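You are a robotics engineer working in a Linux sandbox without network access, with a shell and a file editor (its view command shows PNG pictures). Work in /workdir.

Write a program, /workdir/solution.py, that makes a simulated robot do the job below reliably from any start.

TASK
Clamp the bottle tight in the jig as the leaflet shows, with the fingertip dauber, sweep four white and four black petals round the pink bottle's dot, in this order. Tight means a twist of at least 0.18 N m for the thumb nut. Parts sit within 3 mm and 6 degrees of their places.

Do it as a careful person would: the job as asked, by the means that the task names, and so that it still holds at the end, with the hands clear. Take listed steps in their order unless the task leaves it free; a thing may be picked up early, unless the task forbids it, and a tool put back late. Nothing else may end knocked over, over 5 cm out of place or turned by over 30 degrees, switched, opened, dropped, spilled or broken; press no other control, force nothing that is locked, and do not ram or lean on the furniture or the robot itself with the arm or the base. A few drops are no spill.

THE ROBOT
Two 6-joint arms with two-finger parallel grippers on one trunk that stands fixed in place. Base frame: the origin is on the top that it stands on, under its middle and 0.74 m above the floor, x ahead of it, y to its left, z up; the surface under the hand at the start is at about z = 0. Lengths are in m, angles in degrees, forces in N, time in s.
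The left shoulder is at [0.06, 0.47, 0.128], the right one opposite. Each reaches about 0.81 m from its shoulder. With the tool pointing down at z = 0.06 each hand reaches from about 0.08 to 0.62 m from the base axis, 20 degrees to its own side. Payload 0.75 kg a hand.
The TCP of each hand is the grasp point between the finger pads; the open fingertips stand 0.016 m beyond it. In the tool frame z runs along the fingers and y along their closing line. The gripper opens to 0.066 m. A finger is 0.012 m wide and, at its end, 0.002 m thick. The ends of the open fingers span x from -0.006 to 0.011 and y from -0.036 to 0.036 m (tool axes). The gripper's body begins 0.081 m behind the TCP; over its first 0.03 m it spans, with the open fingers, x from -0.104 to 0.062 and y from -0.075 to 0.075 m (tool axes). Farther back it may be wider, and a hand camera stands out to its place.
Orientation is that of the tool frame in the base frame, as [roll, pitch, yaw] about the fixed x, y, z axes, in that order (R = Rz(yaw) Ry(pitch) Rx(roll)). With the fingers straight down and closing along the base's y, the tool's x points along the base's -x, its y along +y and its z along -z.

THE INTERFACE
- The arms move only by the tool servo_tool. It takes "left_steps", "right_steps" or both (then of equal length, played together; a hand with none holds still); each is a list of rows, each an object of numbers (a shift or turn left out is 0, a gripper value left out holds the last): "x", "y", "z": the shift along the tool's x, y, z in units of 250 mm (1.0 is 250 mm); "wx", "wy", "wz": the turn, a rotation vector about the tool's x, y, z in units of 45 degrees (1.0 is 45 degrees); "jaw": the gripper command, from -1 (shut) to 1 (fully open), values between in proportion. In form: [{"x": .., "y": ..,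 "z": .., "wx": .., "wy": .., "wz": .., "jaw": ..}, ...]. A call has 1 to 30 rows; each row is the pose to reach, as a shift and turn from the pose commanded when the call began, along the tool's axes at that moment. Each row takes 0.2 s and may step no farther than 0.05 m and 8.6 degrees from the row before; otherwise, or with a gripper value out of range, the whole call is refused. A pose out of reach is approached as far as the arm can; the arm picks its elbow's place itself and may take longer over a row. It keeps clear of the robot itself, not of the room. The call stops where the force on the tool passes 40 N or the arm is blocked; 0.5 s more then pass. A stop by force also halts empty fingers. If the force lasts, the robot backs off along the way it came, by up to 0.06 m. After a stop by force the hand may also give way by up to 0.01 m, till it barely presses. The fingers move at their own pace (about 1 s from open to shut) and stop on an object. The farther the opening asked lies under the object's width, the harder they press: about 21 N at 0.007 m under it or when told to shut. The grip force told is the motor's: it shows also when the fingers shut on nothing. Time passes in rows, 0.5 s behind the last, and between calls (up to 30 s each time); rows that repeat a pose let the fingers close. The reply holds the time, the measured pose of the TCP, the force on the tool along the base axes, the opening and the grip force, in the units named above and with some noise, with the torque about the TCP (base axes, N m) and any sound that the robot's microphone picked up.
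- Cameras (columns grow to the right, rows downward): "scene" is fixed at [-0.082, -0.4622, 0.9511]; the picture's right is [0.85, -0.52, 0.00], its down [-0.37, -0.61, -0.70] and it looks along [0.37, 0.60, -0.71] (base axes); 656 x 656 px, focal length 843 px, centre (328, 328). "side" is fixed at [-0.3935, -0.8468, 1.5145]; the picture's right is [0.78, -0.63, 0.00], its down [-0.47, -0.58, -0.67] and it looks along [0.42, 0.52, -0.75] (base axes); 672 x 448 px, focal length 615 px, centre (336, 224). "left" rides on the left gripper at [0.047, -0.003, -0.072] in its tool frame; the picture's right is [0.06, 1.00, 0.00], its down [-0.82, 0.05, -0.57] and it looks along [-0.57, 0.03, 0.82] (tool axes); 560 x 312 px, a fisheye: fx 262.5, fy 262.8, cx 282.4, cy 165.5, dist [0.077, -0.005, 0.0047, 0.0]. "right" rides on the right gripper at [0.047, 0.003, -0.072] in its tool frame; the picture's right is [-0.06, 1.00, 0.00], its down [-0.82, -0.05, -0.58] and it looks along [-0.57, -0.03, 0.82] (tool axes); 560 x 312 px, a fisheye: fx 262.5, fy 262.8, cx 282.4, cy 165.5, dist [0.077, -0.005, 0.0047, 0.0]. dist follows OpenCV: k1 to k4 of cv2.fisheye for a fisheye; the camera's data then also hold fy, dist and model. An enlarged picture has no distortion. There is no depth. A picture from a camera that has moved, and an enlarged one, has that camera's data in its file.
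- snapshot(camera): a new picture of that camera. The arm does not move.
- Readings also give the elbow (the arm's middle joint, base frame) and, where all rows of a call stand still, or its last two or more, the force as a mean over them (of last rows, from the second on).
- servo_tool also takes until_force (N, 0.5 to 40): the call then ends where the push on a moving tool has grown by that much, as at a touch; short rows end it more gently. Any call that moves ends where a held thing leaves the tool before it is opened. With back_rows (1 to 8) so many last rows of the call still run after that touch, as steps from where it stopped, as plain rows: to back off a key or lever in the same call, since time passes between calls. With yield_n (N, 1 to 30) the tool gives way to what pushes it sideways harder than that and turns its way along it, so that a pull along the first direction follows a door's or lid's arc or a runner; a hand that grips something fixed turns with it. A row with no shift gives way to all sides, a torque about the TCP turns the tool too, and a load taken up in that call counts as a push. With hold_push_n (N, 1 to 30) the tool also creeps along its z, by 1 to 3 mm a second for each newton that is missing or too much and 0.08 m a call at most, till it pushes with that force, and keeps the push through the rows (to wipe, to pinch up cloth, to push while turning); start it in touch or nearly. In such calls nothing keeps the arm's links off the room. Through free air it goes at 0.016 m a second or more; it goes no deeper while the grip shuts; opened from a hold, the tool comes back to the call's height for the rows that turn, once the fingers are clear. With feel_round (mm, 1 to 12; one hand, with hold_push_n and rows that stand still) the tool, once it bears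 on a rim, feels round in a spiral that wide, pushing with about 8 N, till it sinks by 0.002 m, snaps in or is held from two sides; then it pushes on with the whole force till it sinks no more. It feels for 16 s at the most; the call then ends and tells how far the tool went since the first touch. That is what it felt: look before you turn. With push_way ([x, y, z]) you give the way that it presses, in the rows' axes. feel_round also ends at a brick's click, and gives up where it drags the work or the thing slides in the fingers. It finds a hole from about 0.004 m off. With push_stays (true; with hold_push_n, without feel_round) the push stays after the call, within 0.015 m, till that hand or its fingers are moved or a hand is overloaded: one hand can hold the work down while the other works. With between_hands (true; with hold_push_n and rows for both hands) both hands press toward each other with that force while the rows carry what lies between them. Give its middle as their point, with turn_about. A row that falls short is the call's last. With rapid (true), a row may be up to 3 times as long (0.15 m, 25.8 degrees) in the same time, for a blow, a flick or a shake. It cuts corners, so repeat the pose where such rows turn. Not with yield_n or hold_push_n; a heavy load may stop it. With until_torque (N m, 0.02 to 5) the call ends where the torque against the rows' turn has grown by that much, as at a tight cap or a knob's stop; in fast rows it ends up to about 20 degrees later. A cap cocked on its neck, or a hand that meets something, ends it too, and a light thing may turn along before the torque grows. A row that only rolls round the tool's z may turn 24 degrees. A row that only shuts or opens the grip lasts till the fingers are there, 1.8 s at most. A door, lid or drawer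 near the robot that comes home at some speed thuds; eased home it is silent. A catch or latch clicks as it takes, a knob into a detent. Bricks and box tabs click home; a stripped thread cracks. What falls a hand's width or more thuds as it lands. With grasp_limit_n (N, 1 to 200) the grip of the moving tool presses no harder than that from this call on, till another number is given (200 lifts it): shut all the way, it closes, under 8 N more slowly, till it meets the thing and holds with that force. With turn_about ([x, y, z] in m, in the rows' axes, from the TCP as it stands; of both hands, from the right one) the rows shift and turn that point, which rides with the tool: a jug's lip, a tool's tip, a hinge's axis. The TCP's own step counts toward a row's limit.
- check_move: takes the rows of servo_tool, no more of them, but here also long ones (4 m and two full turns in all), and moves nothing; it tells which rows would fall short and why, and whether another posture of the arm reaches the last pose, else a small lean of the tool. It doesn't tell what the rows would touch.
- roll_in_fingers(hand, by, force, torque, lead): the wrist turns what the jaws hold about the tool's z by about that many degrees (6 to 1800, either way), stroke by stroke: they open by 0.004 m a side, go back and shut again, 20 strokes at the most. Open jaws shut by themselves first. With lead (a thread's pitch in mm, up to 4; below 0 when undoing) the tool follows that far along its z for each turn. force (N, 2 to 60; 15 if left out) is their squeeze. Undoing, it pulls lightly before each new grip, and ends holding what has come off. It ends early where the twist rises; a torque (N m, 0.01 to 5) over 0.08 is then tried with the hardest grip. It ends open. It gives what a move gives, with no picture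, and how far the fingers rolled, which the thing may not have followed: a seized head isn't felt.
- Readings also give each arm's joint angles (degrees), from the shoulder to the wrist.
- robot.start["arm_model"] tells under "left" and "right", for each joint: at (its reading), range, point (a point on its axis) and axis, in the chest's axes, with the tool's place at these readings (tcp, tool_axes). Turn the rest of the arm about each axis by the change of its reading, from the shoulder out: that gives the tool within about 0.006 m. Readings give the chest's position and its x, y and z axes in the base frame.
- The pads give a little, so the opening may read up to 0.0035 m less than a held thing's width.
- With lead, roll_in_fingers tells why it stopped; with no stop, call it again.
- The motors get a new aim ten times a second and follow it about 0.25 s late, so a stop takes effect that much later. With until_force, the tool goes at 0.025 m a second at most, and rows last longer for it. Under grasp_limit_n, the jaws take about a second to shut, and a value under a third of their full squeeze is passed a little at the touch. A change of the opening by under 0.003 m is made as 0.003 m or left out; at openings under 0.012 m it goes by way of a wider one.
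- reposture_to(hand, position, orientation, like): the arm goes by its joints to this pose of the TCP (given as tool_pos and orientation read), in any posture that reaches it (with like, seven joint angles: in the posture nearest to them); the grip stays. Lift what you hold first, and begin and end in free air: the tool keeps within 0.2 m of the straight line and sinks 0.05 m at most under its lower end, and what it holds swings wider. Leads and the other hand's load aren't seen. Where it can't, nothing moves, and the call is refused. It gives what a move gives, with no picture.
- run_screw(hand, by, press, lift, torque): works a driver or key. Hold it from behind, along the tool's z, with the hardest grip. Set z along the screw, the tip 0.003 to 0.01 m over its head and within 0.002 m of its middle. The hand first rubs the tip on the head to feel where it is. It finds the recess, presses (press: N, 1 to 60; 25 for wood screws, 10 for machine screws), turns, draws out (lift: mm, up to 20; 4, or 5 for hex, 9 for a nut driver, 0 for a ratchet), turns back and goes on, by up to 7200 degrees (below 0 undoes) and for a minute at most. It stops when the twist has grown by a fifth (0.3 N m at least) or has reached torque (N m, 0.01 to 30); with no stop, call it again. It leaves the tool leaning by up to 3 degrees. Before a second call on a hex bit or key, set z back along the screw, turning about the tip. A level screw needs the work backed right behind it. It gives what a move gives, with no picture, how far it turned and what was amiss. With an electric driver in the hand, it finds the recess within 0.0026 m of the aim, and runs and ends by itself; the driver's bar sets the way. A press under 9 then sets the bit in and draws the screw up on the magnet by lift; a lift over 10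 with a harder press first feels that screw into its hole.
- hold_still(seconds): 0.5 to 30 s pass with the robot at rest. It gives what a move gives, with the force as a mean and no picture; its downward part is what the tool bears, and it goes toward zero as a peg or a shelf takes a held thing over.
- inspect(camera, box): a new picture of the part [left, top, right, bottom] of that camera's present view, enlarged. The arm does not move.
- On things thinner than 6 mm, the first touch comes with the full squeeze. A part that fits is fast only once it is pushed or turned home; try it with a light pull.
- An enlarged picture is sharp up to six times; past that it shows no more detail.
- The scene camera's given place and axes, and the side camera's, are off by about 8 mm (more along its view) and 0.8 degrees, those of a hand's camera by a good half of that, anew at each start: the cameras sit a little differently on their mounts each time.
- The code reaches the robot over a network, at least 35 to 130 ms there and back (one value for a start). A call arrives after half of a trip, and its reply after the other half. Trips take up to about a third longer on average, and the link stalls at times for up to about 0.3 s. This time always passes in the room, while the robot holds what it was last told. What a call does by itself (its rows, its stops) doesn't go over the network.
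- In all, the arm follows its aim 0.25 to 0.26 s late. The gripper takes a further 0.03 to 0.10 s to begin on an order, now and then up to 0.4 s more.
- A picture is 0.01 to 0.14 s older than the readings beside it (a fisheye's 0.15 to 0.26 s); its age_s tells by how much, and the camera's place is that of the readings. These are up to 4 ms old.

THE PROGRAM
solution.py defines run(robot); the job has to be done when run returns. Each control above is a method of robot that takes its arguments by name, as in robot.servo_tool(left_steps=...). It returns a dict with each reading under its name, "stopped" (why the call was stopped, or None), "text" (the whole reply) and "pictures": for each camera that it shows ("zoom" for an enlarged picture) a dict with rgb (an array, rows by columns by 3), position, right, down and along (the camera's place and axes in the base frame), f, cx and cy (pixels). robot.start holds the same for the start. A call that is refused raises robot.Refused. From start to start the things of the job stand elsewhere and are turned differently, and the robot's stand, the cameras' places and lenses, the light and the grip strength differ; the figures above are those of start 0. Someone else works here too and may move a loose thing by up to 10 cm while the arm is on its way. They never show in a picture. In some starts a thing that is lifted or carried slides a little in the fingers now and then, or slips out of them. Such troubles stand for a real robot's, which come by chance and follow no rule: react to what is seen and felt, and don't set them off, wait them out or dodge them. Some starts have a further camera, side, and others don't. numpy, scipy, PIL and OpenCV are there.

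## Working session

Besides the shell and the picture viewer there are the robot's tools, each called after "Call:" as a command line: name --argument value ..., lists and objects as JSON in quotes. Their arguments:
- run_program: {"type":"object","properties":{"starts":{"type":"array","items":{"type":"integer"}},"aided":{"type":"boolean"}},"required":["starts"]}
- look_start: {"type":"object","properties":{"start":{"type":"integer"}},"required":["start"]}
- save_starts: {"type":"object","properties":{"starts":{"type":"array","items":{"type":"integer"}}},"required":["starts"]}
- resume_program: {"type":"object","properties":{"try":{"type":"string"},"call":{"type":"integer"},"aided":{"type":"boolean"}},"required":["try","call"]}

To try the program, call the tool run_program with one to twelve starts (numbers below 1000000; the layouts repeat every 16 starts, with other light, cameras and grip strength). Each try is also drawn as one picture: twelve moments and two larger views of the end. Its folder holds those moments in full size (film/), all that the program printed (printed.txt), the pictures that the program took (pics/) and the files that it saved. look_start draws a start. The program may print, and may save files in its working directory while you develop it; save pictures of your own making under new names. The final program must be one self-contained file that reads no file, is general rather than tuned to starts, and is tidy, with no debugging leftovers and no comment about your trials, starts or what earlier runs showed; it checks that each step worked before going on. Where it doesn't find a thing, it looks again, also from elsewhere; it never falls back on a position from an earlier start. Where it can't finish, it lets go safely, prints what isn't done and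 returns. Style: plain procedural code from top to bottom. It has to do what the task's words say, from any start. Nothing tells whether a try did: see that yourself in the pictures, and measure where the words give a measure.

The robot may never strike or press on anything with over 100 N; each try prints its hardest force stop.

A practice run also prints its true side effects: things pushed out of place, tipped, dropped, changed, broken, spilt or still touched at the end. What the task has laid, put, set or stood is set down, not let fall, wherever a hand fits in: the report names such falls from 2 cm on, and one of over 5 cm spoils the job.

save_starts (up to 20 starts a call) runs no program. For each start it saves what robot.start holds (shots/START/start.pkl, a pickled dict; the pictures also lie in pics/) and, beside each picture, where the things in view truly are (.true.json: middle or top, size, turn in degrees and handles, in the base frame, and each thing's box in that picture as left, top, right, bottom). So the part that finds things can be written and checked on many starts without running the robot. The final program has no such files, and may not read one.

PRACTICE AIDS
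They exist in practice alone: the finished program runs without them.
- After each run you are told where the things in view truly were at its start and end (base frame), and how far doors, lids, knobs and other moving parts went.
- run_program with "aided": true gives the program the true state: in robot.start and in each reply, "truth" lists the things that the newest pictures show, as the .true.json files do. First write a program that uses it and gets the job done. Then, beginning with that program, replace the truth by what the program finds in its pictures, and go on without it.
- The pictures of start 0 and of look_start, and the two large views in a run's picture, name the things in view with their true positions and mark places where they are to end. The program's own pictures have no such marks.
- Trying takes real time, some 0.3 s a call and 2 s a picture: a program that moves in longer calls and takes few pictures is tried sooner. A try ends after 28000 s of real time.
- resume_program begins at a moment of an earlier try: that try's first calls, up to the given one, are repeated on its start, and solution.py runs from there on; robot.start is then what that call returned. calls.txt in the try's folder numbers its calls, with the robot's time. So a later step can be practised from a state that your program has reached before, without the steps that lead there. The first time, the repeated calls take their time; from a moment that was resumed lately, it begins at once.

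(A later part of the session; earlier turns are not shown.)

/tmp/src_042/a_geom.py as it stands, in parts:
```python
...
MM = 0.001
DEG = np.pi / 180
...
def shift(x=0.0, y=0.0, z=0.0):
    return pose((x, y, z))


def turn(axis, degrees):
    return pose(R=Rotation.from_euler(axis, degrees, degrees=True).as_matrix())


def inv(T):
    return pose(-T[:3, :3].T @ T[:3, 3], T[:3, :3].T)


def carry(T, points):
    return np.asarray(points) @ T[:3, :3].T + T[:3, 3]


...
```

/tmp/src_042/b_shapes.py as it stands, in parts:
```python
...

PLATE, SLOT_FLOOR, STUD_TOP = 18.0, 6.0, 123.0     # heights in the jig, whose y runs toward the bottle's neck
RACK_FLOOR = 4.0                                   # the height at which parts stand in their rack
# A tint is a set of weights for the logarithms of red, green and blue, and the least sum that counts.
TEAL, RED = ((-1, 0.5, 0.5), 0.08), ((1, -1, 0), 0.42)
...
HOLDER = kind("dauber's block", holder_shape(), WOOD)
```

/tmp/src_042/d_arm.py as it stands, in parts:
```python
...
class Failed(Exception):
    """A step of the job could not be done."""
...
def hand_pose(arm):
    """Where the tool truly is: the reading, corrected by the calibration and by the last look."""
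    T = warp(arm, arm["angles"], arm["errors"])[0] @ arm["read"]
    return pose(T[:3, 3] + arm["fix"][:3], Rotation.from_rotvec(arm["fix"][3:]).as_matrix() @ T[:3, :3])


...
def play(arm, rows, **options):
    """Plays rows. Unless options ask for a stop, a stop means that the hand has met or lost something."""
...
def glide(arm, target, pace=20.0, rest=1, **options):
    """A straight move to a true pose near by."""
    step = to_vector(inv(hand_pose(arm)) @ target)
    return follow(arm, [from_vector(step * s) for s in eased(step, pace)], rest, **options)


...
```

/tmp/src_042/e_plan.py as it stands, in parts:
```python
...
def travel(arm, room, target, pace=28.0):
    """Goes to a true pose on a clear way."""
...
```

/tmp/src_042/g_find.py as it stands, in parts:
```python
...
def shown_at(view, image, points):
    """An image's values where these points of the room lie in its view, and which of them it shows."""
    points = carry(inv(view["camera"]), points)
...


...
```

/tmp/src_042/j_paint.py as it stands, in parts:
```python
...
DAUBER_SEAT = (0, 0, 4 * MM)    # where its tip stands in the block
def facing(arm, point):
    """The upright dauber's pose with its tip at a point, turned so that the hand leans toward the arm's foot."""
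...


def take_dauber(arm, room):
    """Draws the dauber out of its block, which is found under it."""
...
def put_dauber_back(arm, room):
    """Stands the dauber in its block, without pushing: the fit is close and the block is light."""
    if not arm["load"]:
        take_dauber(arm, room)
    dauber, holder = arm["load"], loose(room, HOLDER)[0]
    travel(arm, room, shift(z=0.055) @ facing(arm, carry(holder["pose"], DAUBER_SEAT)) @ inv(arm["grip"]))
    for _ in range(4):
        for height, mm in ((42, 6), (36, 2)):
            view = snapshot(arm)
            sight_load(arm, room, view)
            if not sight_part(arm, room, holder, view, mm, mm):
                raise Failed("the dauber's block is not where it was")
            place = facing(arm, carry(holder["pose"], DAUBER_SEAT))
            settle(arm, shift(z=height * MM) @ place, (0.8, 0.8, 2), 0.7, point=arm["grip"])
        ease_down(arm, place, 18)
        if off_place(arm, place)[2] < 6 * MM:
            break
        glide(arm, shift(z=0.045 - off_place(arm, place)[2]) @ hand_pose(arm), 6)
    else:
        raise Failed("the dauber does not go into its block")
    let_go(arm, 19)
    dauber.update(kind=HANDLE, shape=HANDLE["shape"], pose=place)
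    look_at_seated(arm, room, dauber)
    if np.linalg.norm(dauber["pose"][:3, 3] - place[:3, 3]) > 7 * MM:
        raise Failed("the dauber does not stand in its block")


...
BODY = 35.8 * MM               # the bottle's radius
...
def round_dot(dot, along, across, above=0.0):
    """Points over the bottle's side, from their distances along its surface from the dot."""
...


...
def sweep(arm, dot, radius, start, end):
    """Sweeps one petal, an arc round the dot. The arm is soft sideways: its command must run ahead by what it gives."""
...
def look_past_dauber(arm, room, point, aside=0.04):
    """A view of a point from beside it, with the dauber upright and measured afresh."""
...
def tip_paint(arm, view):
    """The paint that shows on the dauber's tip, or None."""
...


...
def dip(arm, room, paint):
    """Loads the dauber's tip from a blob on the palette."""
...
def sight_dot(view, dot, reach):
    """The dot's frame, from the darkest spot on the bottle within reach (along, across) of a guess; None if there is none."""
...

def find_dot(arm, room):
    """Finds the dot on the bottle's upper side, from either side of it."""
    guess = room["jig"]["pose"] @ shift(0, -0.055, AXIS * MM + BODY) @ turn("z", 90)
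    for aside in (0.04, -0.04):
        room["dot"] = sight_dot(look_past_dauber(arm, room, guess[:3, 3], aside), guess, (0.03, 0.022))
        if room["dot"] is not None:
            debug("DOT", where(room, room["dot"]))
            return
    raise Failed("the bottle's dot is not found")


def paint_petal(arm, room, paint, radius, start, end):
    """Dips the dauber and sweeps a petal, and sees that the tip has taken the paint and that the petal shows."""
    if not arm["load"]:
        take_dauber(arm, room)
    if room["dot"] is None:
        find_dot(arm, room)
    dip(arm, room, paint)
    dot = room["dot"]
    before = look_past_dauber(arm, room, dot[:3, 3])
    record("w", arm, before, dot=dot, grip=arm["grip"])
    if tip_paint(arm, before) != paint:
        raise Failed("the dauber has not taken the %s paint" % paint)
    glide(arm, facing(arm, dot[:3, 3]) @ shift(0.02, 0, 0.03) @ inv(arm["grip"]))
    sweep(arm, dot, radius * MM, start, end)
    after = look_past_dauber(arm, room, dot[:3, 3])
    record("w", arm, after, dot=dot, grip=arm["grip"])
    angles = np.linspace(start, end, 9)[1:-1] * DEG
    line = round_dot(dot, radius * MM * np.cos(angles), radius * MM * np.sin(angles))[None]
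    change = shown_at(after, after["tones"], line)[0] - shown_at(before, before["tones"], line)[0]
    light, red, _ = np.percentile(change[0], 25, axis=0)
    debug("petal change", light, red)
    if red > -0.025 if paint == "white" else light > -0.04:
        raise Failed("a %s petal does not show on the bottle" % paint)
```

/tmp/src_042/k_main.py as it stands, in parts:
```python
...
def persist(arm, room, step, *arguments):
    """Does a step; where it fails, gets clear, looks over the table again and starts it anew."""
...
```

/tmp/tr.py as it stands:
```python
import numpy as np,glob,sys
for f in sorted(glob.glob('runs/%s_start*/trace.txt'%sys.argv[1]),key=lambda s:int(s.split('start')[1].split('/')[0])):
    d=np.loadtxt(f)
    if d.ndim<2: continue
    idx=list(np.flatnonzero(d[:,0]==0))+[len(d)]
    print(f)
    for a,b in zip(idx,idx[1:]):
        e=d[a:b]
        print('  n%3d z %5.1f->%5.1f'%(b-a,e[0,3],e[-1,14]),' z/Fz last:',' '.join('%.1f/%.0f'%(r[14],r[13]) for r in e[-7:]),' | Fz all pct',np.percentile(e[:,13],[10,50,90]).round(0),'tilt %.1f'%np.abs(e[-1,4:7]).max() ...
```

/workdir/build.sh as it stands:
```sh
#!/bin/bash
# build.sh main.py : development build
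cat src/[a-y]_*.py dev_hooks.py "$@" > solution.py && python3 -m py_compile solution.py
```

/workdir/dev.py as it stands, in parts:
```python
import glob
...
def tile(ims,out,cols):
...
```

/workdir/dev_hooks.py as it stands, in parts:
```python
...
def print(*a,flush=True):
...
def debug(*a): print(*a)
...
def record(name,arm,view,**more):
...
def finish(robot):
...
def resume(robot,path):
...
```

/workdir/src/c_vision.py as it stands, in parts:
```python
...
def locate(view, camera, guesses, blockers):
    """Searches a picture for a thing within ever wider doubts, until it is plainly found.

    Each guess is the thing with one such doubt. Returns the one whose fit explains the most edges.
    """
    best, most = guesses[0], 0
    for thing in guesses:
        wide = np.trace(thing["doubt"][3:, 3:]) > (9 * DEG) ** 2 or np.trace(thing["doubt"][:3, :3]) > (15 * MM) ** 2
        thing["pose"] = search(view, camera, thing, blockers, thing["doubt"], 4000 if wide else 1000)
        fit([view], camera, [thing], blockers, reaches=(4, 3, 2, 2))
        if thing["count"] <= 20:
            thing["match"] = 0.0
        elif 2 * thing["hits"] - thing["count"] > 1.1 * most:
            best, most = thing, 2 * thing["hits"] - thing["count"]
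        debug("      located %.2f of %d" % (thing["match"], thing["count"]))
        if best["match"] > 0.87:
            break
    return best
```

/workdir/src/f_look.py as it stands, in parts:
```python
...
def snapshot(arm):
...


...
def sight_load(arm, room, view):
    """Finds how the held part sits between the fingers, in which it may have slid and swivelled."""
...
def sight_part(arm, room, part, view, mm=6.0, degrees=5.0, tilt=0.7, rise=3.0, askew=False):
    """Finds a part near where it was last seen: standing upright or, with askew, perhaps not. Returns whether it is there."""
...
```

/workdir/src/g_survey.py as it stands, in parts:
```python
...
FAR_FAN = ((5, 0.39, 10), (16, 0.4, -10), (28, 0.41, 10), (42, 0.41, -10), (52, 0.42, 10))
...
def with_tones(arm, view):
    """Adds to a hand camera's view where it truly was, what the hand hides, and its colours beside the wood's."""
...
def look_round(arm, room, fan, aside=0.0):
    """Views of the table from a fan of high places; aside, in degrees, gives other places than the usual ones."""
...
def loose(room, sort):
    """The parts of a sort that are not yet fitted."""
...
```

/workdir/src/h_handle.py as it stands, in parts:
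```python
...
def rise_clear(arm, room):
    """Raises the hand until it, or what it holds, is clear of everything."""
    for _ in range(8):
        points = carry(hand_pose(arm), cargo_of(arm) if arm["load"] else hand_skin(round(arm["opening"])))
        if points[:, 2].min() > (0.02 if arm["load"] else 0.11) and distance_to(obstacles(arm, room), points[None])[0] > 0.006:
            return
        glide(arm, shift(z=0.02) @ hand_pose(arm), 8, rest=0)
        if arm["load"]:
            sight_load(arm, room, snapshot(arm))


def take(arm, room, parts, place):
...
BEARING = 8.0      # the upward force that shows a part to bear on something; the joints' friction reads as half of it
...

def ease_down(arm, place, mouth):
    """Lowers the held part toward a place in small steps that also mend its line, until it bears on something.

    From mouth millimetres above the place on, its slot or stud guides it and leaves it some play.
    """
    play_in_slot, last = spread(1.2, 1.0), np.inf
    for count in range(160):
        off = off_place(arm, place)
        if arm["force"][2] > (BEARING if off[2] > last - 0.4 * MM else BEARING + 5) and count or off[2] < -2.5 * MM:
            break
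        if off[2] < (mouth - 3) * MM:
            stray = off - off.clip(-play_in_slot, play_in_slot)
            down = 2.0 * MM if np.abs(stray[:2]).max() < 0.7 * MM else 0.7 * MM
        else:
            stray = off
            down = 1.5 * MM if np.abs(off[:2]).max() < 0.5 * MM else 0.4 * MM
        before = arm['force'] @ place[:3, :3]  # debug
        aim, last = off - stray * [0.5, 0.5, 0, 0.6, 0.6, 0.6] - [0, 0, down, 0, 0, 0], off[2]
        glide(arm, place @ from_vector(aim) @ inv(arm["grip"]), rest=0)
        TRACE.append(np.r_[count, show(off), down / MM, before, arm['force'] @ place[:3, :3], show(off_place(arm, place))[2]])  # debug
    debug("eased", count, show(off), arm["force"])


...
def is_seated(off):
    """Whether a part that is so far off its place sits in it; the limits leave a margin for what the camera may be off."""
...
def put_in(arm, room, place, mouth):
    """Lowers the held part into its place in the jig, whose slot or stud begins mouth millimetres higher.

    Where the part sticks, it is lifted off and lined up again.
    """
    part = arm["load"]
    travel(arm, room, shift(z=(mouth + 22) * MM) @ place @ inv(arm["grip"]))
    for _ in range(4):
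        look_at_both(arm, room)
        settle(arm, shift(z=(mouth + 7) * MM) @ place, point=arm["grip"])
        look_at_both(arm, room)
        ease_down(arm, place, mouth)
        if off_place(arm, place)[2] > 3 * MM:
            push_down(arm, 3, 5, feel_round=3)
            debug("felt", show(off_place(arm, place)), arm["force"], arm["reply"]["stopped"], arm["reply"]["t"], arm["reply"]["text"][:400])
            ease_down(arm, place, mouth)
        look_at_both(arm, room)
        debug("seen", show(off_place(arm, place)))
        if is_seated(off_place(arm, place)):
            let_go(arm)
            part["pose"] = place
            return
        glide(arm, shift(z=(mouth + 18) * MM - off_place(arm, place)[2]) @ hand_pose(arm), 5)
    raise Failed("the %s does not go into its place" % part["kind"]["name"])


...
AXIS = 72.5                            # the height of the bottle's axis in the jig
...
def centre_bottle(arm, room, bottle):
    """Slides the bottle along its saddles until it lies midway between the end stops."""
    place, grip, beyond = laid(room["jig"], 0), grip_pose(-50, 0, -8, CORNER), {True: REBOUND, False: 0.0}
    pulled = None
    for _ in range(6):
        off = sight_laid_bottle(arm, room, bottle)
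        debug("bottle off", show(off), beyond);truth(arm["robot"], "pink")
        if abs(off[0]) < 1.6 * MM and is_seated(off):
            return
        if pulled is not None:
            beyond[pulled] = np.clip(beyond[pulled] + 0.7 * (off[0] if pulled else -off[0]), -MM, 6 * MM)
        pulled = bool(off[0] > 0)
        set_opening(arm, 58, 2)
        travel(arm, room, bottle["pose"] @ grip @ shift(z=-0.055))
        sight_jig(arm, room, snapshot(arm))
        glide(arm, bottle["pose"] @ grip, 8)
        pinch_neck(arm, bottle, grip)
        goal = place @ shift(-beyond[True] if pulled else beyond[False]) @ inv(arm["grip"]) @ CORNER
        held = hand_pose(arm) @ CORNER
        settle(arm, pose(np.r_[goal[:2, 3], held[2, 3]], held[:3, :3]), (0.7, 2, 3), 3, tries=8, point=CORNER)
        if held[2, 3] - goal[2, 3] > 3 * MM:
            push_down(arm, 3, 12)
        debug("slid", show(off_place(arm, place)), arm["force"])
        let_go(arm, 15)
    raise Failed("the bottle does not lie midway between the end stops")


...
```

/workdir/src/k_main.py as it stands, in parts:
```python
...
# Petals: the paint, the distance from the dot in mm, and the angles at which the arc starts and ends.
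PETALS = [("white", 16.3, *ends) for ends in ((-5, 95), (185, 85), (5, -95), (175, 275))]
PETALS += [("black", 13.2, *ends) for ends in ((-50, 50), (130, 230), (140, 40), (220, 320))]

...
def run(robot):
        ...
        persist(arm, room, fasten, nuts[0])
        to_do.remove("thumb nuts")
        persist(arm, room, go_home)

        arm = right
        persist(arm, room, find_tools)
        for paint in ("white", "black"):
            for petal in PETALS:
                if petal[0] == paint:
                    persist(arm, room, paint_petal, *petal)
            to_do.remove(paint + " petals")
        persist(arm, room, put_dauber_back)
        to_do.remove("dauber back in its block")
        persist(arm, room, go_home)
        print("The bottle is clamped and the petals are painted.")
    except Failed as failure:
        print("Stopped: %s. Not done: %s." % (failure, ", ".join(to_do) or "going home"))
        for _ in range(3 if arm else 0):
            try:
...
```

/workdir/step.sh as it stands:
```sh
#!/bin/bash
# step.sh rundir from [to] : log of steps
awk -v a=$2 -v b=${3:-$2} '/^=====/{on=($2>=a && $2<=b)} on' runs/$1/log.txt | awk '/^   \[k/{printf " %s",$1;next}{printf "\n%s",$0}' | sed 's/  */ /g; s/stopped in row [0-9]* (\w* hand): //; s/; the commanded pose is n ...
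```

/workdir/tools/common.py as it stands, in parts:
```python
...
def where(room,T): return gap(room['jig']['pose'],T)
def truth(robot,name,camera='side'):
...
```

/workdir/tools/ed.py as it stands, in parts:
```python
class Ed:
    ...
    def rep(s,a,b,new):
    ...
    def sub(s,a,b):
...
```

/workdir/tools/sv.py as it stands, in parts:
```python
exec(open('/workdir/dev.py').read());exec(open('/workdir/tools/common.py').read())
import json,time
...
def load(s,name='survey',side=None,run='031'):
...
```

Call:
resume_program --try "042_start10" --call 510 --aided true

```text
start 10: the program ran to its end; ended at 760 s after 57 calls; force stops 0; side effects: none; picture: runs/043_start10/film.png
truly, at the start (base frame, m): bottle saddle middle [0.312, 0.414, 0.023], turned 21.0 degrees; end stop middle [0.43, 0.485, 0.043], turned -90.0 degrees; bottle saddle middle [0.146, 0.332, 0.023], turned -2.0 degrees; end stop middle [0.43, 0.385, 0.043], turned -90.0 degrees; neck rest middle [0.37, 0.556, 0.037], turned -18.0 degrees; clamp bar middle [0.455, 0.57, 0.007], turned -131.0 degrees; pink bottle middle [0.43, 0.1, 0.04], turned 0.0 degrees; thumb nut middle [0.243, 0.563, 0.009], turned 66.0 degrees; thumb nut middle [0.3, 0.337, 0.009], turned 48.0 degrees; fingertip dauber middle [0.432, -0.125, 0.05], turned -90.0 degrees; drying rack middle [0.28, -0.285, 0.014], turned -90.0 degrees; resin palette middle [0.433, -0.262, 0.008], turned 104.0 degrees; drying rack leaflet middle [0.624, -0.335, 0.133], turned -90.0 degrees; jig leaflet middle [0.61, 0.108, 0.133], turned -93.0 degrees
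truly, at the end (base frame, m): bottle saddle middle [0.275, 0.005, 0.029], turned 90.0 degrees; end stop middle [0.275, -0.044, 0.045], turned -90.0 degrees; bottle saddle middle [0.275, 0.095, 0.029], turned 90.0 degrees; end stop middle [0.275, 0.264, 0.045], turned -90.0 degrees; neck rest middle [0.275, 0.2, 0.055], turned -90.0 degrees; clamp bar middle [0.274, 0.2, 0.099], turned -89.0 degrees; pink bottle middle [0.275, 0.108, 0.073], turned 0.0 degrees; thumb nut middle [0.243, 0.563, 0.009], turned 66.0 degrees; thumb nut middle [0.3, 0.337, 0.009], turned 48.0 degrees; fingertip dauber middle [0.432, -0.125, 0.05], turned -90.0 degrees; jig leaflet middle [0.61, 0.108, 0.133], turned -93.0 degrees; drying rack middle [0.28, -0.285, 0.014], turned -90.0 degrees; resin palette middle [0.433, -0.262, 0.008], turned 104.0 degrees; drying rack leaflet middle [0.624, -0.335, 0.133], turned -90.0 degrees
```

```bash
cd /workdir; ./step.sh 043_start10 1 9; grep felt runs/043_start10/log.txt | cut -c1-600; python3 /tmp/tr.py 043
```

```text
===== 1 fit_part clamp bar (0, 90, 92) 31 attempt 0 call 511 t 681.2
grasp [180.67 461.6 139.05] 16.9 0 (1, 30, 0)
way with 2 vias; gaps [20. 20. 20. 7.42]
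 located 1.00 of 172
clamp bar match 1.00 of 172 [ 0.43 0.88 0.5 -0.02 0.11 0.11] [k001]
 located 1.00 of 170
clamp bar match 1.00 of 170 [ 0.11 0.04 -0.47 0.01 -0.04 -0.08] [k002]
settled [-0.46 -0.93 1.09 0.02 0.13 0.25]
closed 18.9 25.6
 located 1.00 of 149
load match 1.00 of 149 [-0.15 -0.98 -1.06 -0.34 -0.07 -0.47] [k003]
 located 1.00 of 149
load match 1.00 of 149 [-0.05 0.03 0.39 -0.19 1.63 0.46] [k004]
 located 1.00 of 149
load match 1.00 of 149 [-0.04 -0.01 -0.01 0.1 0.23 -0.02] [k005]
fetched 12.248202307810931 [ 0.47 -0.01 -0.88] [-8.56 0.02 16.01]
way with 2 vias; gaps [13.95 20. 20. 20. ]
 located 1.00 of 150
load match 1.00 of 150 [-0.18 -0. 1.44 0.44 2.74 -0.36] [k006]
jig match 0.98 of 100 [ 0. -0.03 -0.11 -0.06 -0.04 -0. ] [k007]
 located 1.00 of 150
load match 1.00 of 150 [-0.11 0. 0.31 0.26 -0.48 0.16] [k008]
jig match 0.95 of 109 [ 0.18 0.08 -0.28 0.1 -0.02 -0.02] [k009]
eased 24 [-0.77 0.97 10.52 -0.01 0.08 -0.01] [ 0.4 1.7 13.5]
felt [ 0.79 -0.35 0.54 0.26 0.27 1.7 ] [-0.28 0.06 5.98] it sank and bears again, or is held from two sides 753.9 t: 753.9
left_tool_pos: [0.2719, 0.1953, 0.11]
left_orientation: [-176.4, -24.3, 176.5]
left_force: [0.5, -0.4, 1.9]
left_mean force: [-0.28, 0.06, 5.98]
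left_moment: [-0.02, -0.02, 0.02]
left_opening: 0.0189
left_grip_force: 25.8
left_joint angles: [42.2, 12.2, 0.0, 100.8, 17.9, 84.5, 35.0]
left_elbow: [0.15, 0.3878, 0.409]
right_tool_pos: [0.3002, -0.4696, 0.3238]
right_orientation: [179.5, -0.9
eased 3 [ 0.76 -0.18 0.44 0.45 0.34 1.38] [ 0.3 1. 10.6]
 located 0.98 of 132
load match 0.98 of 132 [ 0.23 -0.04 -0.6 -0.19 0.65 0.35] [k010]
jig match 1.00 of 152 [-0.11 -0.22 0.19 -0.1 0.04 0.04] [k011]
seen [ 0.78 0.12 0.74 0.37 -0.34 0.9 ]
jig match 0.97 of 179 [ 0.04 0.08 -0.27 0.04 -0.02 0.01]
 located 0.99 of 160
clamp bar match 0.99 of 160 [ 0.74 0.18 1.16 -0.01 0.1 0.87] [k012]
SEATED clamp bar [ 0.74 0.18 1.16 -0.01 0.1 0.87]

felt [ 0.79 -0.35  0.54  0.26  0.27  1.7 ] [-0.28  0.06  5.98] stopped in row 5 (left hand): it sank and bears again, or is held from two sides; the commanded pose is now the measured one 753.9 t: 753.9
runs/043_start10/trace.txt
  n 24 z  39.1-> 10.5  z/Fz last: 19.9/5 17.8/4 15.5/4 14.2/5 11.6/5 10.8/8 10.5/14  | Fz all pct [1. 3. 5.] tilt 0.1
  n  3 z   0.5->  0.4  z/Fz last: 0.5/1 0.5/6 0.4/11  | Fz all pct [ 2.  6. 10.] tilt 1.6
```

```bash
cd /workdir; cat > /tmp/e.py <<'E'
import sys;sys.path.insert(0,'/workdir/tools')
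from ed import Ed
b=Ed('b_shapes.py')
b.sub('''PLATE, SLOT_FLOOR, STUD_TOP = 18.0, 6.0, 123.0     # heights in the jig, whose y runs toward the bottle's neck
RACK_FLOOR = 4.0                                   # the height at which parts stand in their rack
''','''PLATE, SLOT_FLOOR = 18.0, 6.0        # heights in the jig, whose y runs toward the bottle's neck
SHANK_TOP, STUD_TOP = 102.0, 123.0   # a stud's shank fits the parts' holes closely, its threaded end loosely
RACK_FLOOR = 4.0                     # the height at which parts stand in their rack
''')
h=Ed('h_handle.py')
h.sub('''    part = arm["load"]
    travel(arm, room, shift(z=(mouth + 22) * MM)''','''    part, guided = arm["load"], min(mouth, SHANK_TOP - place[2, 3] / MM)
    travel(arm, room, shift(z=(mouth + 22) * MM)''')
h.sub('''        ease_down(arm, place, mouth)
        if off_place''','''        ease_down(arm, place, guided)
        if off_place''')
h.sub('''arm["reply"]["stopped"], arm["reply"]["t"], arm["reply"]["text"][:400])
            ease_down(arm, place, mouth)''','''arm["reply"]["stopped"])
            ease_down(arm, place, guided)''')
h.sub("    Where the part sticks, it is lifted off and lined up again.","    Where the part bears on the rim, it feels round for its way in; failing that, it is lifted off and lined up again.")
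h.sub('''    From mouth millimetres above the place on, its slot or stud guides it and leaves it some play.''','''    From so many millimetres above the place on, it is guided by its slot or stud and has some play.''')
h.sub("def ease_down(arm, place, mouth):","def ease_down(arm, place, guided):")
h.sub("        if off[2] < (mouth - 3) * MM:\n            stray = off - off.clip","        if off[2] < (guided - 3) * MM:\n            stray = off - off.clip")
h.sub('''        if arm["force"][2] > (BEARING if off[2] > last - 0.4 * MM else BEARING + 5) and count or off[2] < -2.5 * MM:
            break
''','''        stalled = off[2] > last - 0.4 * MM
        if arm["force"][2] > (BEARING if stalled else BEARING + 5) or off[2] < -2.5 * MM:
            break
''')
h.sub("        if abs(off[0]) < 1.6 * MM and is_seated(off):","        if abs(off[0]) < 1.6 * MM and is_seated(off) and abs(off[4]) < 2 * DEG:")
c=Ed('c_vision.py')
c.sub('''        debug("      located %.2f of %d" % (thing["match"], thing["count"]))
''','''        if len(guesses) > 1 and guesses[0]["match"] <= 0.87: debug("      located %.2f of %d" % (thing["match"], thing["count"]))  # debug
''')
p=Ed('j_paint.py')
p.rep('def find_dot','', '''def find_dot(arm, room):
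    """Finds the dot on the bottle's upper side, and measures it again with the tip close beside it."""
    guess = room["jig"]["pose"] @ shift(0, -0.055, AXIS * MM + BODY) @ turn("z", 90)
    for side in (1, -1):
        dot = sight_dot(look_past_dauber(arm, room, guess[:3, 3], 0.04 * side), guess, (0.03, 0.022))
        if dot is not None:
            glide(arm, facing(arm, dot[:3, 3]) @ shift(0.006, 0.028 * side, 0.008) @ inv(arm["grip"]), 10, rest=2)
            view = snapshot(arm)
            sight_load(arm, room, view)
            record("d", arm, view, dot=dot, grip=arm["grip"])
            room["dot"] = sight_dot(with_tones(arm, view), dot, (0.008, 0.008))
            glide(arm, shift(z=0.04) @ hand_pose(arm))
            if room["dot"] is not None:
                debug("DOT", where(room, room["dot"]))
                return
    raise Failed("the bottle's dot is not found")


def paint_petal(arm, room, paint, radius, start, end):
    """Dips the dauber, sees that its tip has taken the paint, and sweeps a petal. Returns whether the petal shows."""
    if not arm["load"]:
        take_dauber(arm, room)
    if room["dot"] is None:
        find_dot(arm, room)
    dip(arm, room, paint)
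    dot = room["dot"]
    before = look_past_dauber(arm, room, dot[:3, 3])
    record("w", arm, before, dot=dot, grip=arm["grip"])
    if tip_paint(arm, before) != paint:
        raise Failed("the dauber has not taken the %s paint" % paint)
    glide(arm, facing(arm, dot[:3, 3]) @ shift(0.02, 0, 0.03) @ inv(arm["grip"]))
    sweep(arm, dot, radius * MM, start, end)
    after = look_past_dauber(arm, room, dot[:3, 3])
    record("w", arm, after, dot=dot, grip=arm["grip"])

    def change(distance, angles):
        line = round_dot(dot, distance * MM * np.cos(angles * DEG), distance * MM * np.sin(angles * DEG))[None]
        return (shown_at(after, after["tones"], line)[0] - shown_at(before, before["tones"], line)[0])[0]

    light, red, _ = change(radius, np.linspace(start, end, 13)).min(0) - np.median(change(32, np.arange(0, 360, 15)), 0)
    debug("petal change", light, red)
    return (red if paint == "white" else light) < -0.04
''')
p.sub('''    travel(arm, room, shift(z=0.055) @ facing(arm, carry(holder["pose"], DAUBER_SEAT)) @ inv(arm["grip"]))
    for _ in range(4):''','''    for height, mm in ((55, 6), (150, 40), (55, 6)):
        travel(arm, room, shift(z=height * MM) @ facing(arm, carry(holder["pose"], DAUBER_SEAT)) @ inv(arm["grip"]))
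        if sight_part(arm, room, holder, snapshot(arm), mm, min(mm, 25), rise=1) and mm < 10:
            break
    for _ in range(4):''')
k=Ed('k_main.py')
k.sub('("white", 16.3,','("white", 15.8,');k.sub('("black", 13.2,','("black", 13.3,')
k.sub('''    if arm["load"]:
        sight_load(arm, room, snapshot(arm))
    else:''','''    if arm["load"]:
        glide(arm, shift(z=0.015) @ hand_pose(arm), 5)
        sight_load(arm, room, snapshot(arm))
    else:''')
k.sub('''                if petal[0] == paint:
                    persist(arm, room, paint_petal, *petal)
''','''                if petal[0] == paint and not any(persist(arm, room, paint_petal, *petal) for _ in range(2)):
                    print("A %s petal is swept, but hardly shows." % paint)
''')
E
python3 /tmp/e.py; grep -n "=====" runs/042_start12/log.txt | sed -n 19,31p; cat > /tmp/x1.py <<'E'
def run(robot):
    robot,left,right,room=resume(robot,'/workdir/runs/042_start10/state_23.pkl')
    arm=right
    persist(arm, room, paint_petal, "white",15.8,-5,95)
    persist(arm, room, paint_petal, "black",13.3,-50,50)
    holder=loose(room,HOLDER)[0]
    holder['pose']=shift(-0.05,0.06)@holder['pose']@turn('z',20)
    persist(arm, room, put_dauber_back)
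    finish(robot)
E
./build.sh tools/common.py /tmp/x1.py;  grep -n "=====" runs/042_start10/log.txt | sed -n 22,24p
```

```text
453:===== 19 go_home attempt 0 call 780 t 1032.2
455:===== 20 find_tools attempt 0 call 781 t 1036.7
463:===== 21 paint_petal white 16.3 -5 95 attempt 0 call 791 t 1049.3
525:===== 22 paint_petal white 16.3 185 85 attempt 0 call 854 t 1124.9
569:===== 23 paint_petal white 16.3 5 -95 attempt 0 call 904 t 1179.0
613:===== 24 paint_petal white 16.3 175 275 attempt 0 call 954 t 1232.8
658:===== 25 paint_petal black 13.2 -50 50 attempt 0 call 1003 t 1285.7
701:===== 26 paint_petal black 13.2 130 230 attempt 0 call 1052 t 1338.1
748:===== 27 paint_petal black 13.2 140 40 attempt 0 call 1109 t 1395.4
790:===== 28 paint_petal black 13.2 220 320 attempt 0 call 1156 t 1445.8
831:===== 29 put_dauber_back attempt 0 call 1203 t 1496.4
844:===== 30 go_home attempt 0 call 1259 t 1545.1
846:===== END call 1260 t 1550.4
688:===== 22 find_tools attempt 0 call 1188 t 1427.0
696:===== 23 paint_petal white 16.3 -5 95 attempt 0 call 1198 t 1440.4
758:===== 24 paint_petal white 16.3 185 85 attempt 0 call 1269 t 1525.0
```

Call:
resume_program --try "042_start10" --call 1198 --aided true

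```text
start 10: the program crashed; ended at 1634 s after 170 calls; force stops 4, the hardest at 63 N; side effects: none; picture: runs/044_start10/film.png
truly, at the start (base frame, m): bottle saddle middle [0.312, 0.414, 0.023], turned 21.0 degrees; end stop middle [0.43, 0.485, 0.043], turned -90.0 degrees; bottle saddle middle [0.146, 0.332, 0.023], turned -2.0 degrees; end stop middle [0.43, 0.385, 0.043], turned -90.0 degrees; neck rest middle [0.37, 0.556, 0.037], turned -18.0 degrees; clamp bar middle [0.455, 0.57, 0.007], turned -131.0 degrees; pink bottle middle [0.43, 0.1, 0.04], turned 0.0 degrees; thumb nut middle [0.243, 0.563, 0.009], turned 66.0 degrees; thumb nut middle [0.3, 0.337, 0.009], turned 48.0 degrees; fingertip dauber middle [0.432, -0.125, 0.05], turned -90.0 degrees; drying rack middle [0.28, -0.285, 0.014], turned -90.0 degrees; resin palette middle [0.433, -0.262, 0.008], turned 104.0 degrees; drying rack leaflet middle [0.624, -0.335, 0.133], turned -90.0 degrees; jig leaflet middle [0.61, 0.108, 0.133], turned -93.0 degrees
truly, at the end (base frame, m): bottle saddle middle [0.275, 0.005, 0.029], turned 90.0 degrees; end stop middle [0.275, -0.046, 0.045], turned -90.0 degrees; bottle saddle middle [0.275, 0.095, 0.029], turned 90.0 degrees; end stop middle [0.275, 0.264, 0.045], turned -90.0 degrees; neck rest middle [0.276, 0.199, 0.055], turned -90.0 degrees; clamp bar middle [0.275, 0.199, 0.099], turned -90.0 degrees; pink bottle middle [0.275, 0.104, 0.073], turned 0.0 degrees; thumb nut middle [0.243, 0.563, 0.009], turned 66.0 degrees; thumb nut middle [0.239, 0.2, 0.115], turned -74.0 degrees; fingertip dauber middle [0.382, -0.064, 0.122], turned -84.0 degrees; jig leaflet middle [0.61, 0.108, 0.133], turned -93.0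 degrees; resin palette middle [0.433, -0.261, 0.008], turned 104.0 degrees; drying rack middle [0.28, -0.285, 0.014], turned -90.0 degrees; drying rack leaflet middle [0.624, -0.335, 0.133], turned -90.0 degrees
Traceback (most recent call last):
  File "solution.py", line 2271, in run
    persist(arm, room, put_dauber_back)
    ~~~~~~~^^^^^^^^^^^^^^^^^^^^^^^^^^^^
  File "solution.py", line 2079, in persist
    raise trouble
  File "solution.py", line 2075, in persist
    return step(arm, room, *arguments)
  File "solution.py", line 1821, in put_dauber_back
    raise Failed("the dauber's block is not where it was")
<run_path>.Failed: the dauber's block is not where it was
```

```bash
cd /workdir; grep -v "^   \[k\|^  r \|   down\|^way\|leads\|paints" runs/044_start10/log.txt | cut -c1-130 | head -70; grep -i "stop\|force" runs/044_start10/calls.txt | head; python3 - <<'E'
exec(open('/workdir/dev.py').read())
ims=[r['view']['rgb'] for r in pickle.load(open('runs/044_start10/records.pkl','rb')) if r['name']=='d'] if os.path.exists('runs/044_start10/records.pkl') else []
print(len(ims))
E
ls runs/044_start10 | tail -12
```

```text
===== 1 paint_petal white 15.8 -5 95 attempt 0 call 1199 t 1433.3
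dauber's block match 0.93 of 159 [ 0.32 -0.28  0.03 -0.21 -0.39 -0.98]
dauber match 0.92 of 84 [-0.5   0.09  0.3  -1.18 -3.03  0.  ]
dauber's block match 0.92 of 165 [-0.08 -0.29  0.14 -0.2  -0.05  0.36]
dauber match 0.99 of 82 [-0.32  0.05  0.45 -1.04 -3.77  0.  ]
closed 14.7
load match 0.96 of 129 [-3.1  -0.75  0.93  0.01 -6.37 -0.05]
load match 0.97 of 128 [ 0.53 -0.02  0.92  0.02  0.09 -0.01]
load match 0.97 of 128 [ 0.   -0.    0.07  0.01 -0.05 -0.  ]
jig match 0.88 of 92 [-0.22  0.03 -0.63 -0.11 -0.13 -0.1 ]
dot by [-5.46  0.96] darkness 0.3197708
load match 0.98 of 128 [-0.03 -0.01  0.09  0.06 -0.17 -0.02]
dot by [0.13 0.01] darkness 0.28608933
DOT [ -0.97 -60.33 108.29  -1.21  -1.21  89.99]
load match 0.98 of 128 [ 0.04  0.03 -0.02 -0.06 -0.04  0.02]
load match 0.98 of 129 [-0.    0.   -0.   -0.    0.01  0.  ]
jig match 1.00 of 3 [ 0.29 -0.17  0.29  0.14  0.05 -0.07]
dip [1.3  1.33 1.27]
load match 0.93 of 131 [-0.02 -0.01 -0.08  0.02  1.55 -0.  ]
load match 0.94 of 131 [ 0.    0.   -0.11 -0.01  0.07  0.  ]
jig match 0.86 of 93 [-0.23 -0.08 -0.39 -0.07 -0.12 -0.12]
tip 0.074288666 -0.2274525
load match 0.95 of 131 [-0.01 -0.04  0.31  0.04 -0.3  -0.01]
load match 0.95 of 131 [ 0.   -0.    0.03  0.   -0.03 -0.  ]
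jig match 0.91 of 76 [-0.27 -0.07 -0.5  -0.06 -0.1  -0.1 ]
petal change 0.23784688 -0.13429883
===== 2 paint_petal black 13.3 -50 50 attempt 0 call 1266 t 1513.7
load match 0.92 of 131 [-0.02  0.02 -0.1  -0.01  0.16 -0.  ]
load match 0.92 of 131 [ 0. -0. -0. -0.  0.  0.]
jig match 0.00 of 0 [ 0. -0. -0. -0.  0. -0.]
dip [ 1.9   2.76 -0.4 ]
load match 0.97 of 131 [ 0.15  0.03 -0.14 -0.07  0.53  0.02]
load match 0.97 of 131 [-0.    0.   -0.04 -0.    0.03  0.  ]
jig match 0.88 of 96 [-0.06  0.03 -0.14 -0.07 -0.07 -0.07]
tip -0.8967204 -0.12635858
load match 0.96 of 131 [-0.1  -0.04  0.11  0.1  -0.31 -0.04]
load match 0.96 of 131 [-0.   -0.   -0.01  0.    0.   -0.  ]
jig match 0.86 of 78 [-0.12 -0.06 -0.18 -0.08 -0.06 -0.18]
petal change -0.589887 -0.07774332
===== 3 put_dauber_back attempt 0 call 1311 t 1563.5
dauber's block match 0.21 of 78 [ -0.04 -21.33  -0.     0.2    0.    -4.98]
dauber's block match 0.38 of 167 [129.69  10.23   0.02  -0.01   0.08 -22.48]
dauber's block match 0.10 of 104 [ 3.91  1.24  0.07 -0.01  0.02  0.28]
load match 0.98 of 130 [ 0.88  0.05  1.97 -0.08  0.43  0.02]
dauber's block match 0.12 of 111 [ 3.45  5.62  0.94 -0.05  0.02  2.25]
Trouble: the dauber's block is not where it was
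load match 0.98 of 131 [ 0.04 -0.01  0.23  0.01 -0.18 -0.  ]
===== 4 put_dauber_back attempt 1 call 1321 t 1576.4
dauber's block match 0.08 of 104 [ 1.26  0.71  0.03 -0.    0.01 -0.31]
dauber's block match 0.42 of 186 [131.94  13.65   0.07  -0.01   0.12 -23.02]
dauber's block match 0.08 of 63 [-6.98  0.12 -0.11 -0.01 -0.04  1.51]
load match 0.98 of 131 [-0.03  0.    0.09 -0.    0.    0.  ]
dauber's block match 0.08 of 106 [ 5.1   3.45  0.98 -0.02  0.03 -0.38]
Trouble: the dauber's block is not where it was
load match 0.98 of 131 [ 0.05  0.01 -0.08 -0.   -0.03 -0.  ]
===== 5 put_dauber_back attempt 2 call 1331 t 1588.1
dauber's block match 0.09 of 109 [ 3.37  5.88  0.08 -0.06  0.04  2.71]
dauber's block match 0.36 of 149 [121.66  23.38  -0.24   0.06   0.06 -22.05]
dauber's block match 0.05 of 118 [ 6.46  2.71  0.13 -0.02  0.04  0.54]
load match 0.98 of 130 [-0.08 -0.01 -0.06  0.01  0.1  -0.  ]
dauber's block match 0.04 of 118 [ 4.77 10.42  1.98 -0.06  0.01  2.72]
Trouble: the dauber's block is not where it was
load match 0.98 of 131 [ 0.   -0.    0.1  -0.01 -0.14  0.  ]
===== 6 put_dauber_back attempt 3 call 1341 t 1600.3
dauber's block match 0.06 of 115 [ 4.65  0.1   0.09 -0.01  0.02  1.3 ]
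dauber's block match 0.45 of 187 [130.54  10.95  -0.04   0.02   0.23 -25.  ]
dauber's block match 0.13 of 52 [-9.86  0.02 -0.15 -0.01 -0.05  1.02]
load match 0.98 of 130 [ 0.   -0.   -0.1   0.    0.13  0.  ]
dauber's block match 0.11 of 62 [-5.21 -0.91 -0.83 -0.01 -0.02  1.72]
Trouble: the dauber's block is not where it was
0
log.txt
pics
printed.txt
solution.py
state_01.pkl
state_02.pkl
state_03.pkl
state_04.pkl
state_05.pkl
state_06.pkl
state_07.pkl
state_08.pkl
```

```bash
cd /workdir; ls runs/042_start10/film | tail -5; ls runs/042_start10/pics | tail -8; grep -c . runs/042_start10/calls.txt; python3 - <<'E'
import json,glob
for s in (0,1,2,4,5,7,9,10,12,13,14):
    out=[]
    for f in sorted(glob.glob('/workdir/runs/042_start%d/pics/*.true.json'%s)):
        j=json.load(open(f)); j=j if isinstance(j,list) else j.get('things',j)
        for t in j:
            if isinstance(t,dict) and 'pink' in t.get('name',''): out.append((f.split('/')[-1][:3],t['centre'][1]))
    print(s,len(out),out[-3:])
E
```

```text
07_987s.png
08_1214s.png
09_1499s.png
10_1843s.png
11_2181s.png
968_left.json
968_left.png
988_left.json
988_left.png
992_left.json
992_left.png
995_left.json
995_left.png
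1899
0 0 []
1 0 []
2 0 []
4 0 []
5 0 []
7 0 []
9 0 []
10 0 []
12 0 []
13 0 []
14 0 []
```

View /workdir/runs/042_start10/film.png

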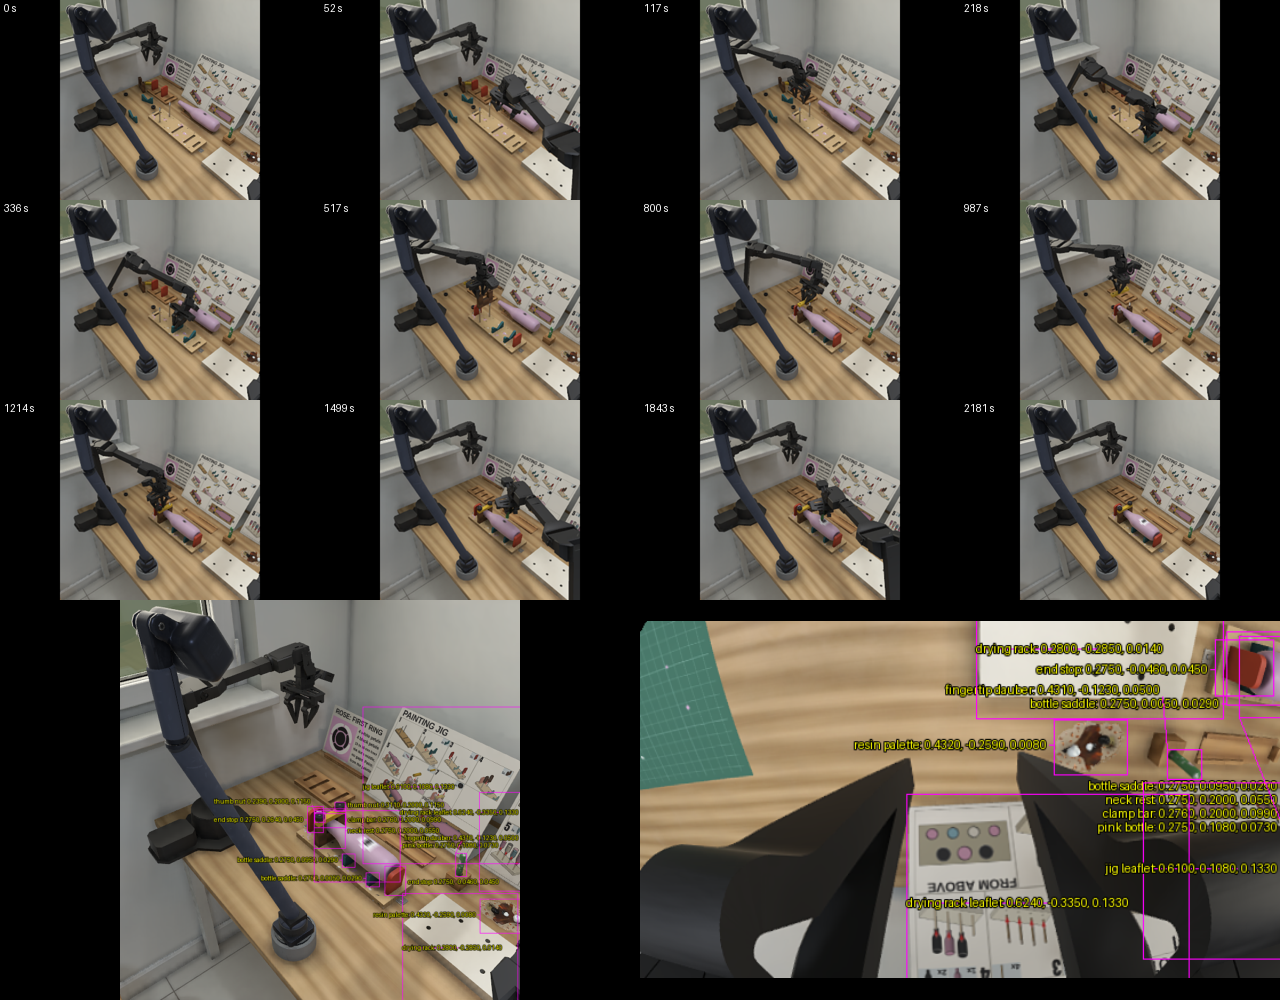

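```bash
cd /workdir; cat > /tmp/x1.py <<'E'
def run(robot):
    robot,left,right,room=resume(robot,'/workdir/runs/042_start10/state_23.pkl')
    arm=right
    truth(robot,'pink')
    take_dauber(arm,room)
    find_dot(arm,room)
    truth(robot,'pink')
    holder=loose(room,HOLDER)[0]
    for d in ((0,0),(-0.05,0.06),(0,-0.08),(-0.09,0)):
        travel(arm, room, shift(*d,0.15) @ facing(arm, carry(holder["pose"], DAUBER_SEAT)) @ inv(arm["grip"]))
        record('h',arm,snapshot(arm),holder=holder['pose'],grip=arm['grip'])
    for v in look_round(arm,room,FAR_FAN): RECORDS[-1]['holder']=holder['pose'];RECORDS[-1]['grip']=arm['grip']
    finish(robot)
E
./build.sh tools/common.py /tmp/x1.py
```

```text
(no output)
```

Call:
resume_program --try "042_start10" --call 1198 --aided true

```text
start 10: the program ran to its end; ended at 1483 s after 36 calls; force stops 0; side effects: none; picture: runs/045_start10/film.png
truly, at the start (base frame, m): bottle saddle middle [0.312, 0.414, 0.023], turned 21.0 degrees; end stop middle [0.43, 0.485, 0.043], turned -90.0 degrees; bottle saddle middle [0.146, 0.332, 0.023], turned -2.0 degrees; end stop middle [0.43, 0.385, 0.043], turned -90.0 degrees; neck rest middle [0.37, 0.556, 0.037], turned -18.0 degrees; clamp bar middle [0.455, 0.57, 0.007], turned -131.0 degrees; pink bottle middle [0.43, 0.1, 0.04], turned 0.0 degrees; thumb nut middle [0.243, 0.563, 0.009], turned 66.0 degrees; thumb nut middle [0.3, 0.337, 0.009], turned 48.0 degrees; fingertip dauber middle [0.432, -0.125, 0.05], turned -90.0 degrees; drying rack middle [0.28, -0.285, 0.014], turned -90.0 degrees; resin palette middle [0.433, -0.262, 0.008], turned 104.0 degrees; drying rack leaflet middle [0.624, -0.335, 0.133], turned -90.0 degrees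; jig leaflet middle [0.61, 0.108, 0.133], turned -93.0 degrees
truly, at the end (base frame, m): bottle saddle middle [0.275, 0.005, 0.029], turned 90.0 degrees; end stop middle [0.275, -0.046, 0.045], turned -90.0 degrees; bottle saddle middle [0.275, 0.095, 0.029], turned 90.0 degrees; end stop middle [0.275, 0.264, 0.045], turned -90.0 degrees; neck rest middle [0.276, 0.199, 0.055], turned -90.0 degrees; clamp bar middle [0.275, 0.199, 0.099], turned -90.0 degrees; pink bottle middle [0.275, 0.104, 0.073], turned 0.0 degrees; thumb nut middle [0.243, 0.563, 0.009], turned 66.0 degrees; thumb nut middle [0.239, 0.2, 0.115], turned -74.0 degrees; fingertip dauber middle [0.311, -0.143, 0.249], turned -75.0 degrees; jig leaflet middle [0.61, 0.108, 0.133], turned -93.0 degrees; drying rack middle [0.28, -0.285, 0.014], turned -90.0 degrees; resin palette middle [0.433, -0.262, 0.008], turned 104.0 degrees; drying rack leaflet middle [0.624, -0.335, 0.133], turned -90.0 degrees
```

```bash
cd /workdir; grep "TRUTH\|dot by\|DOT" runs/045_start10/log.txt; grep "TRUTH\|bottle off" runs/042_start10/log.txt | head -4; python3 - <<'E'
exec(open('/workdir/dev.py').read())
R=pickle.load(open('runs/045_start10/records.pkl','rb'))
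ims=[r['view']['rgb'] for r in R if r['name'] in('d','h','survey')]
tile(ims[:9],'/tmp/m.png',3)
E
```

```text
   TRUTH [([0.275, 0.104, 0.073], 0.0, 90)]
dot by [-5.    0.87] darkness 0.31532922
dot by [-0.33 -0.41] darkness 0.30610335
DOT [ -0.46 -60.32 108.3   -0.57  -0.57  90.  ]
   TRUTH [([0.275, 0.104, 0.073], 0.0, 90)]
bottle off [-3.52  0.47  0.33  0.    0.03  0.29] {True: 0.0035, False: 0.0}
   TRUTH [([0.275, 0.113, 0.073], 0.0, 89)]
bottle off [1.34 0.36 0.2  0.   0.01 0.34] {True: 0.0035, False: 0.0}
   TRUTH [([0.275, 0.108, 0.073], 0.0, 89)]
```

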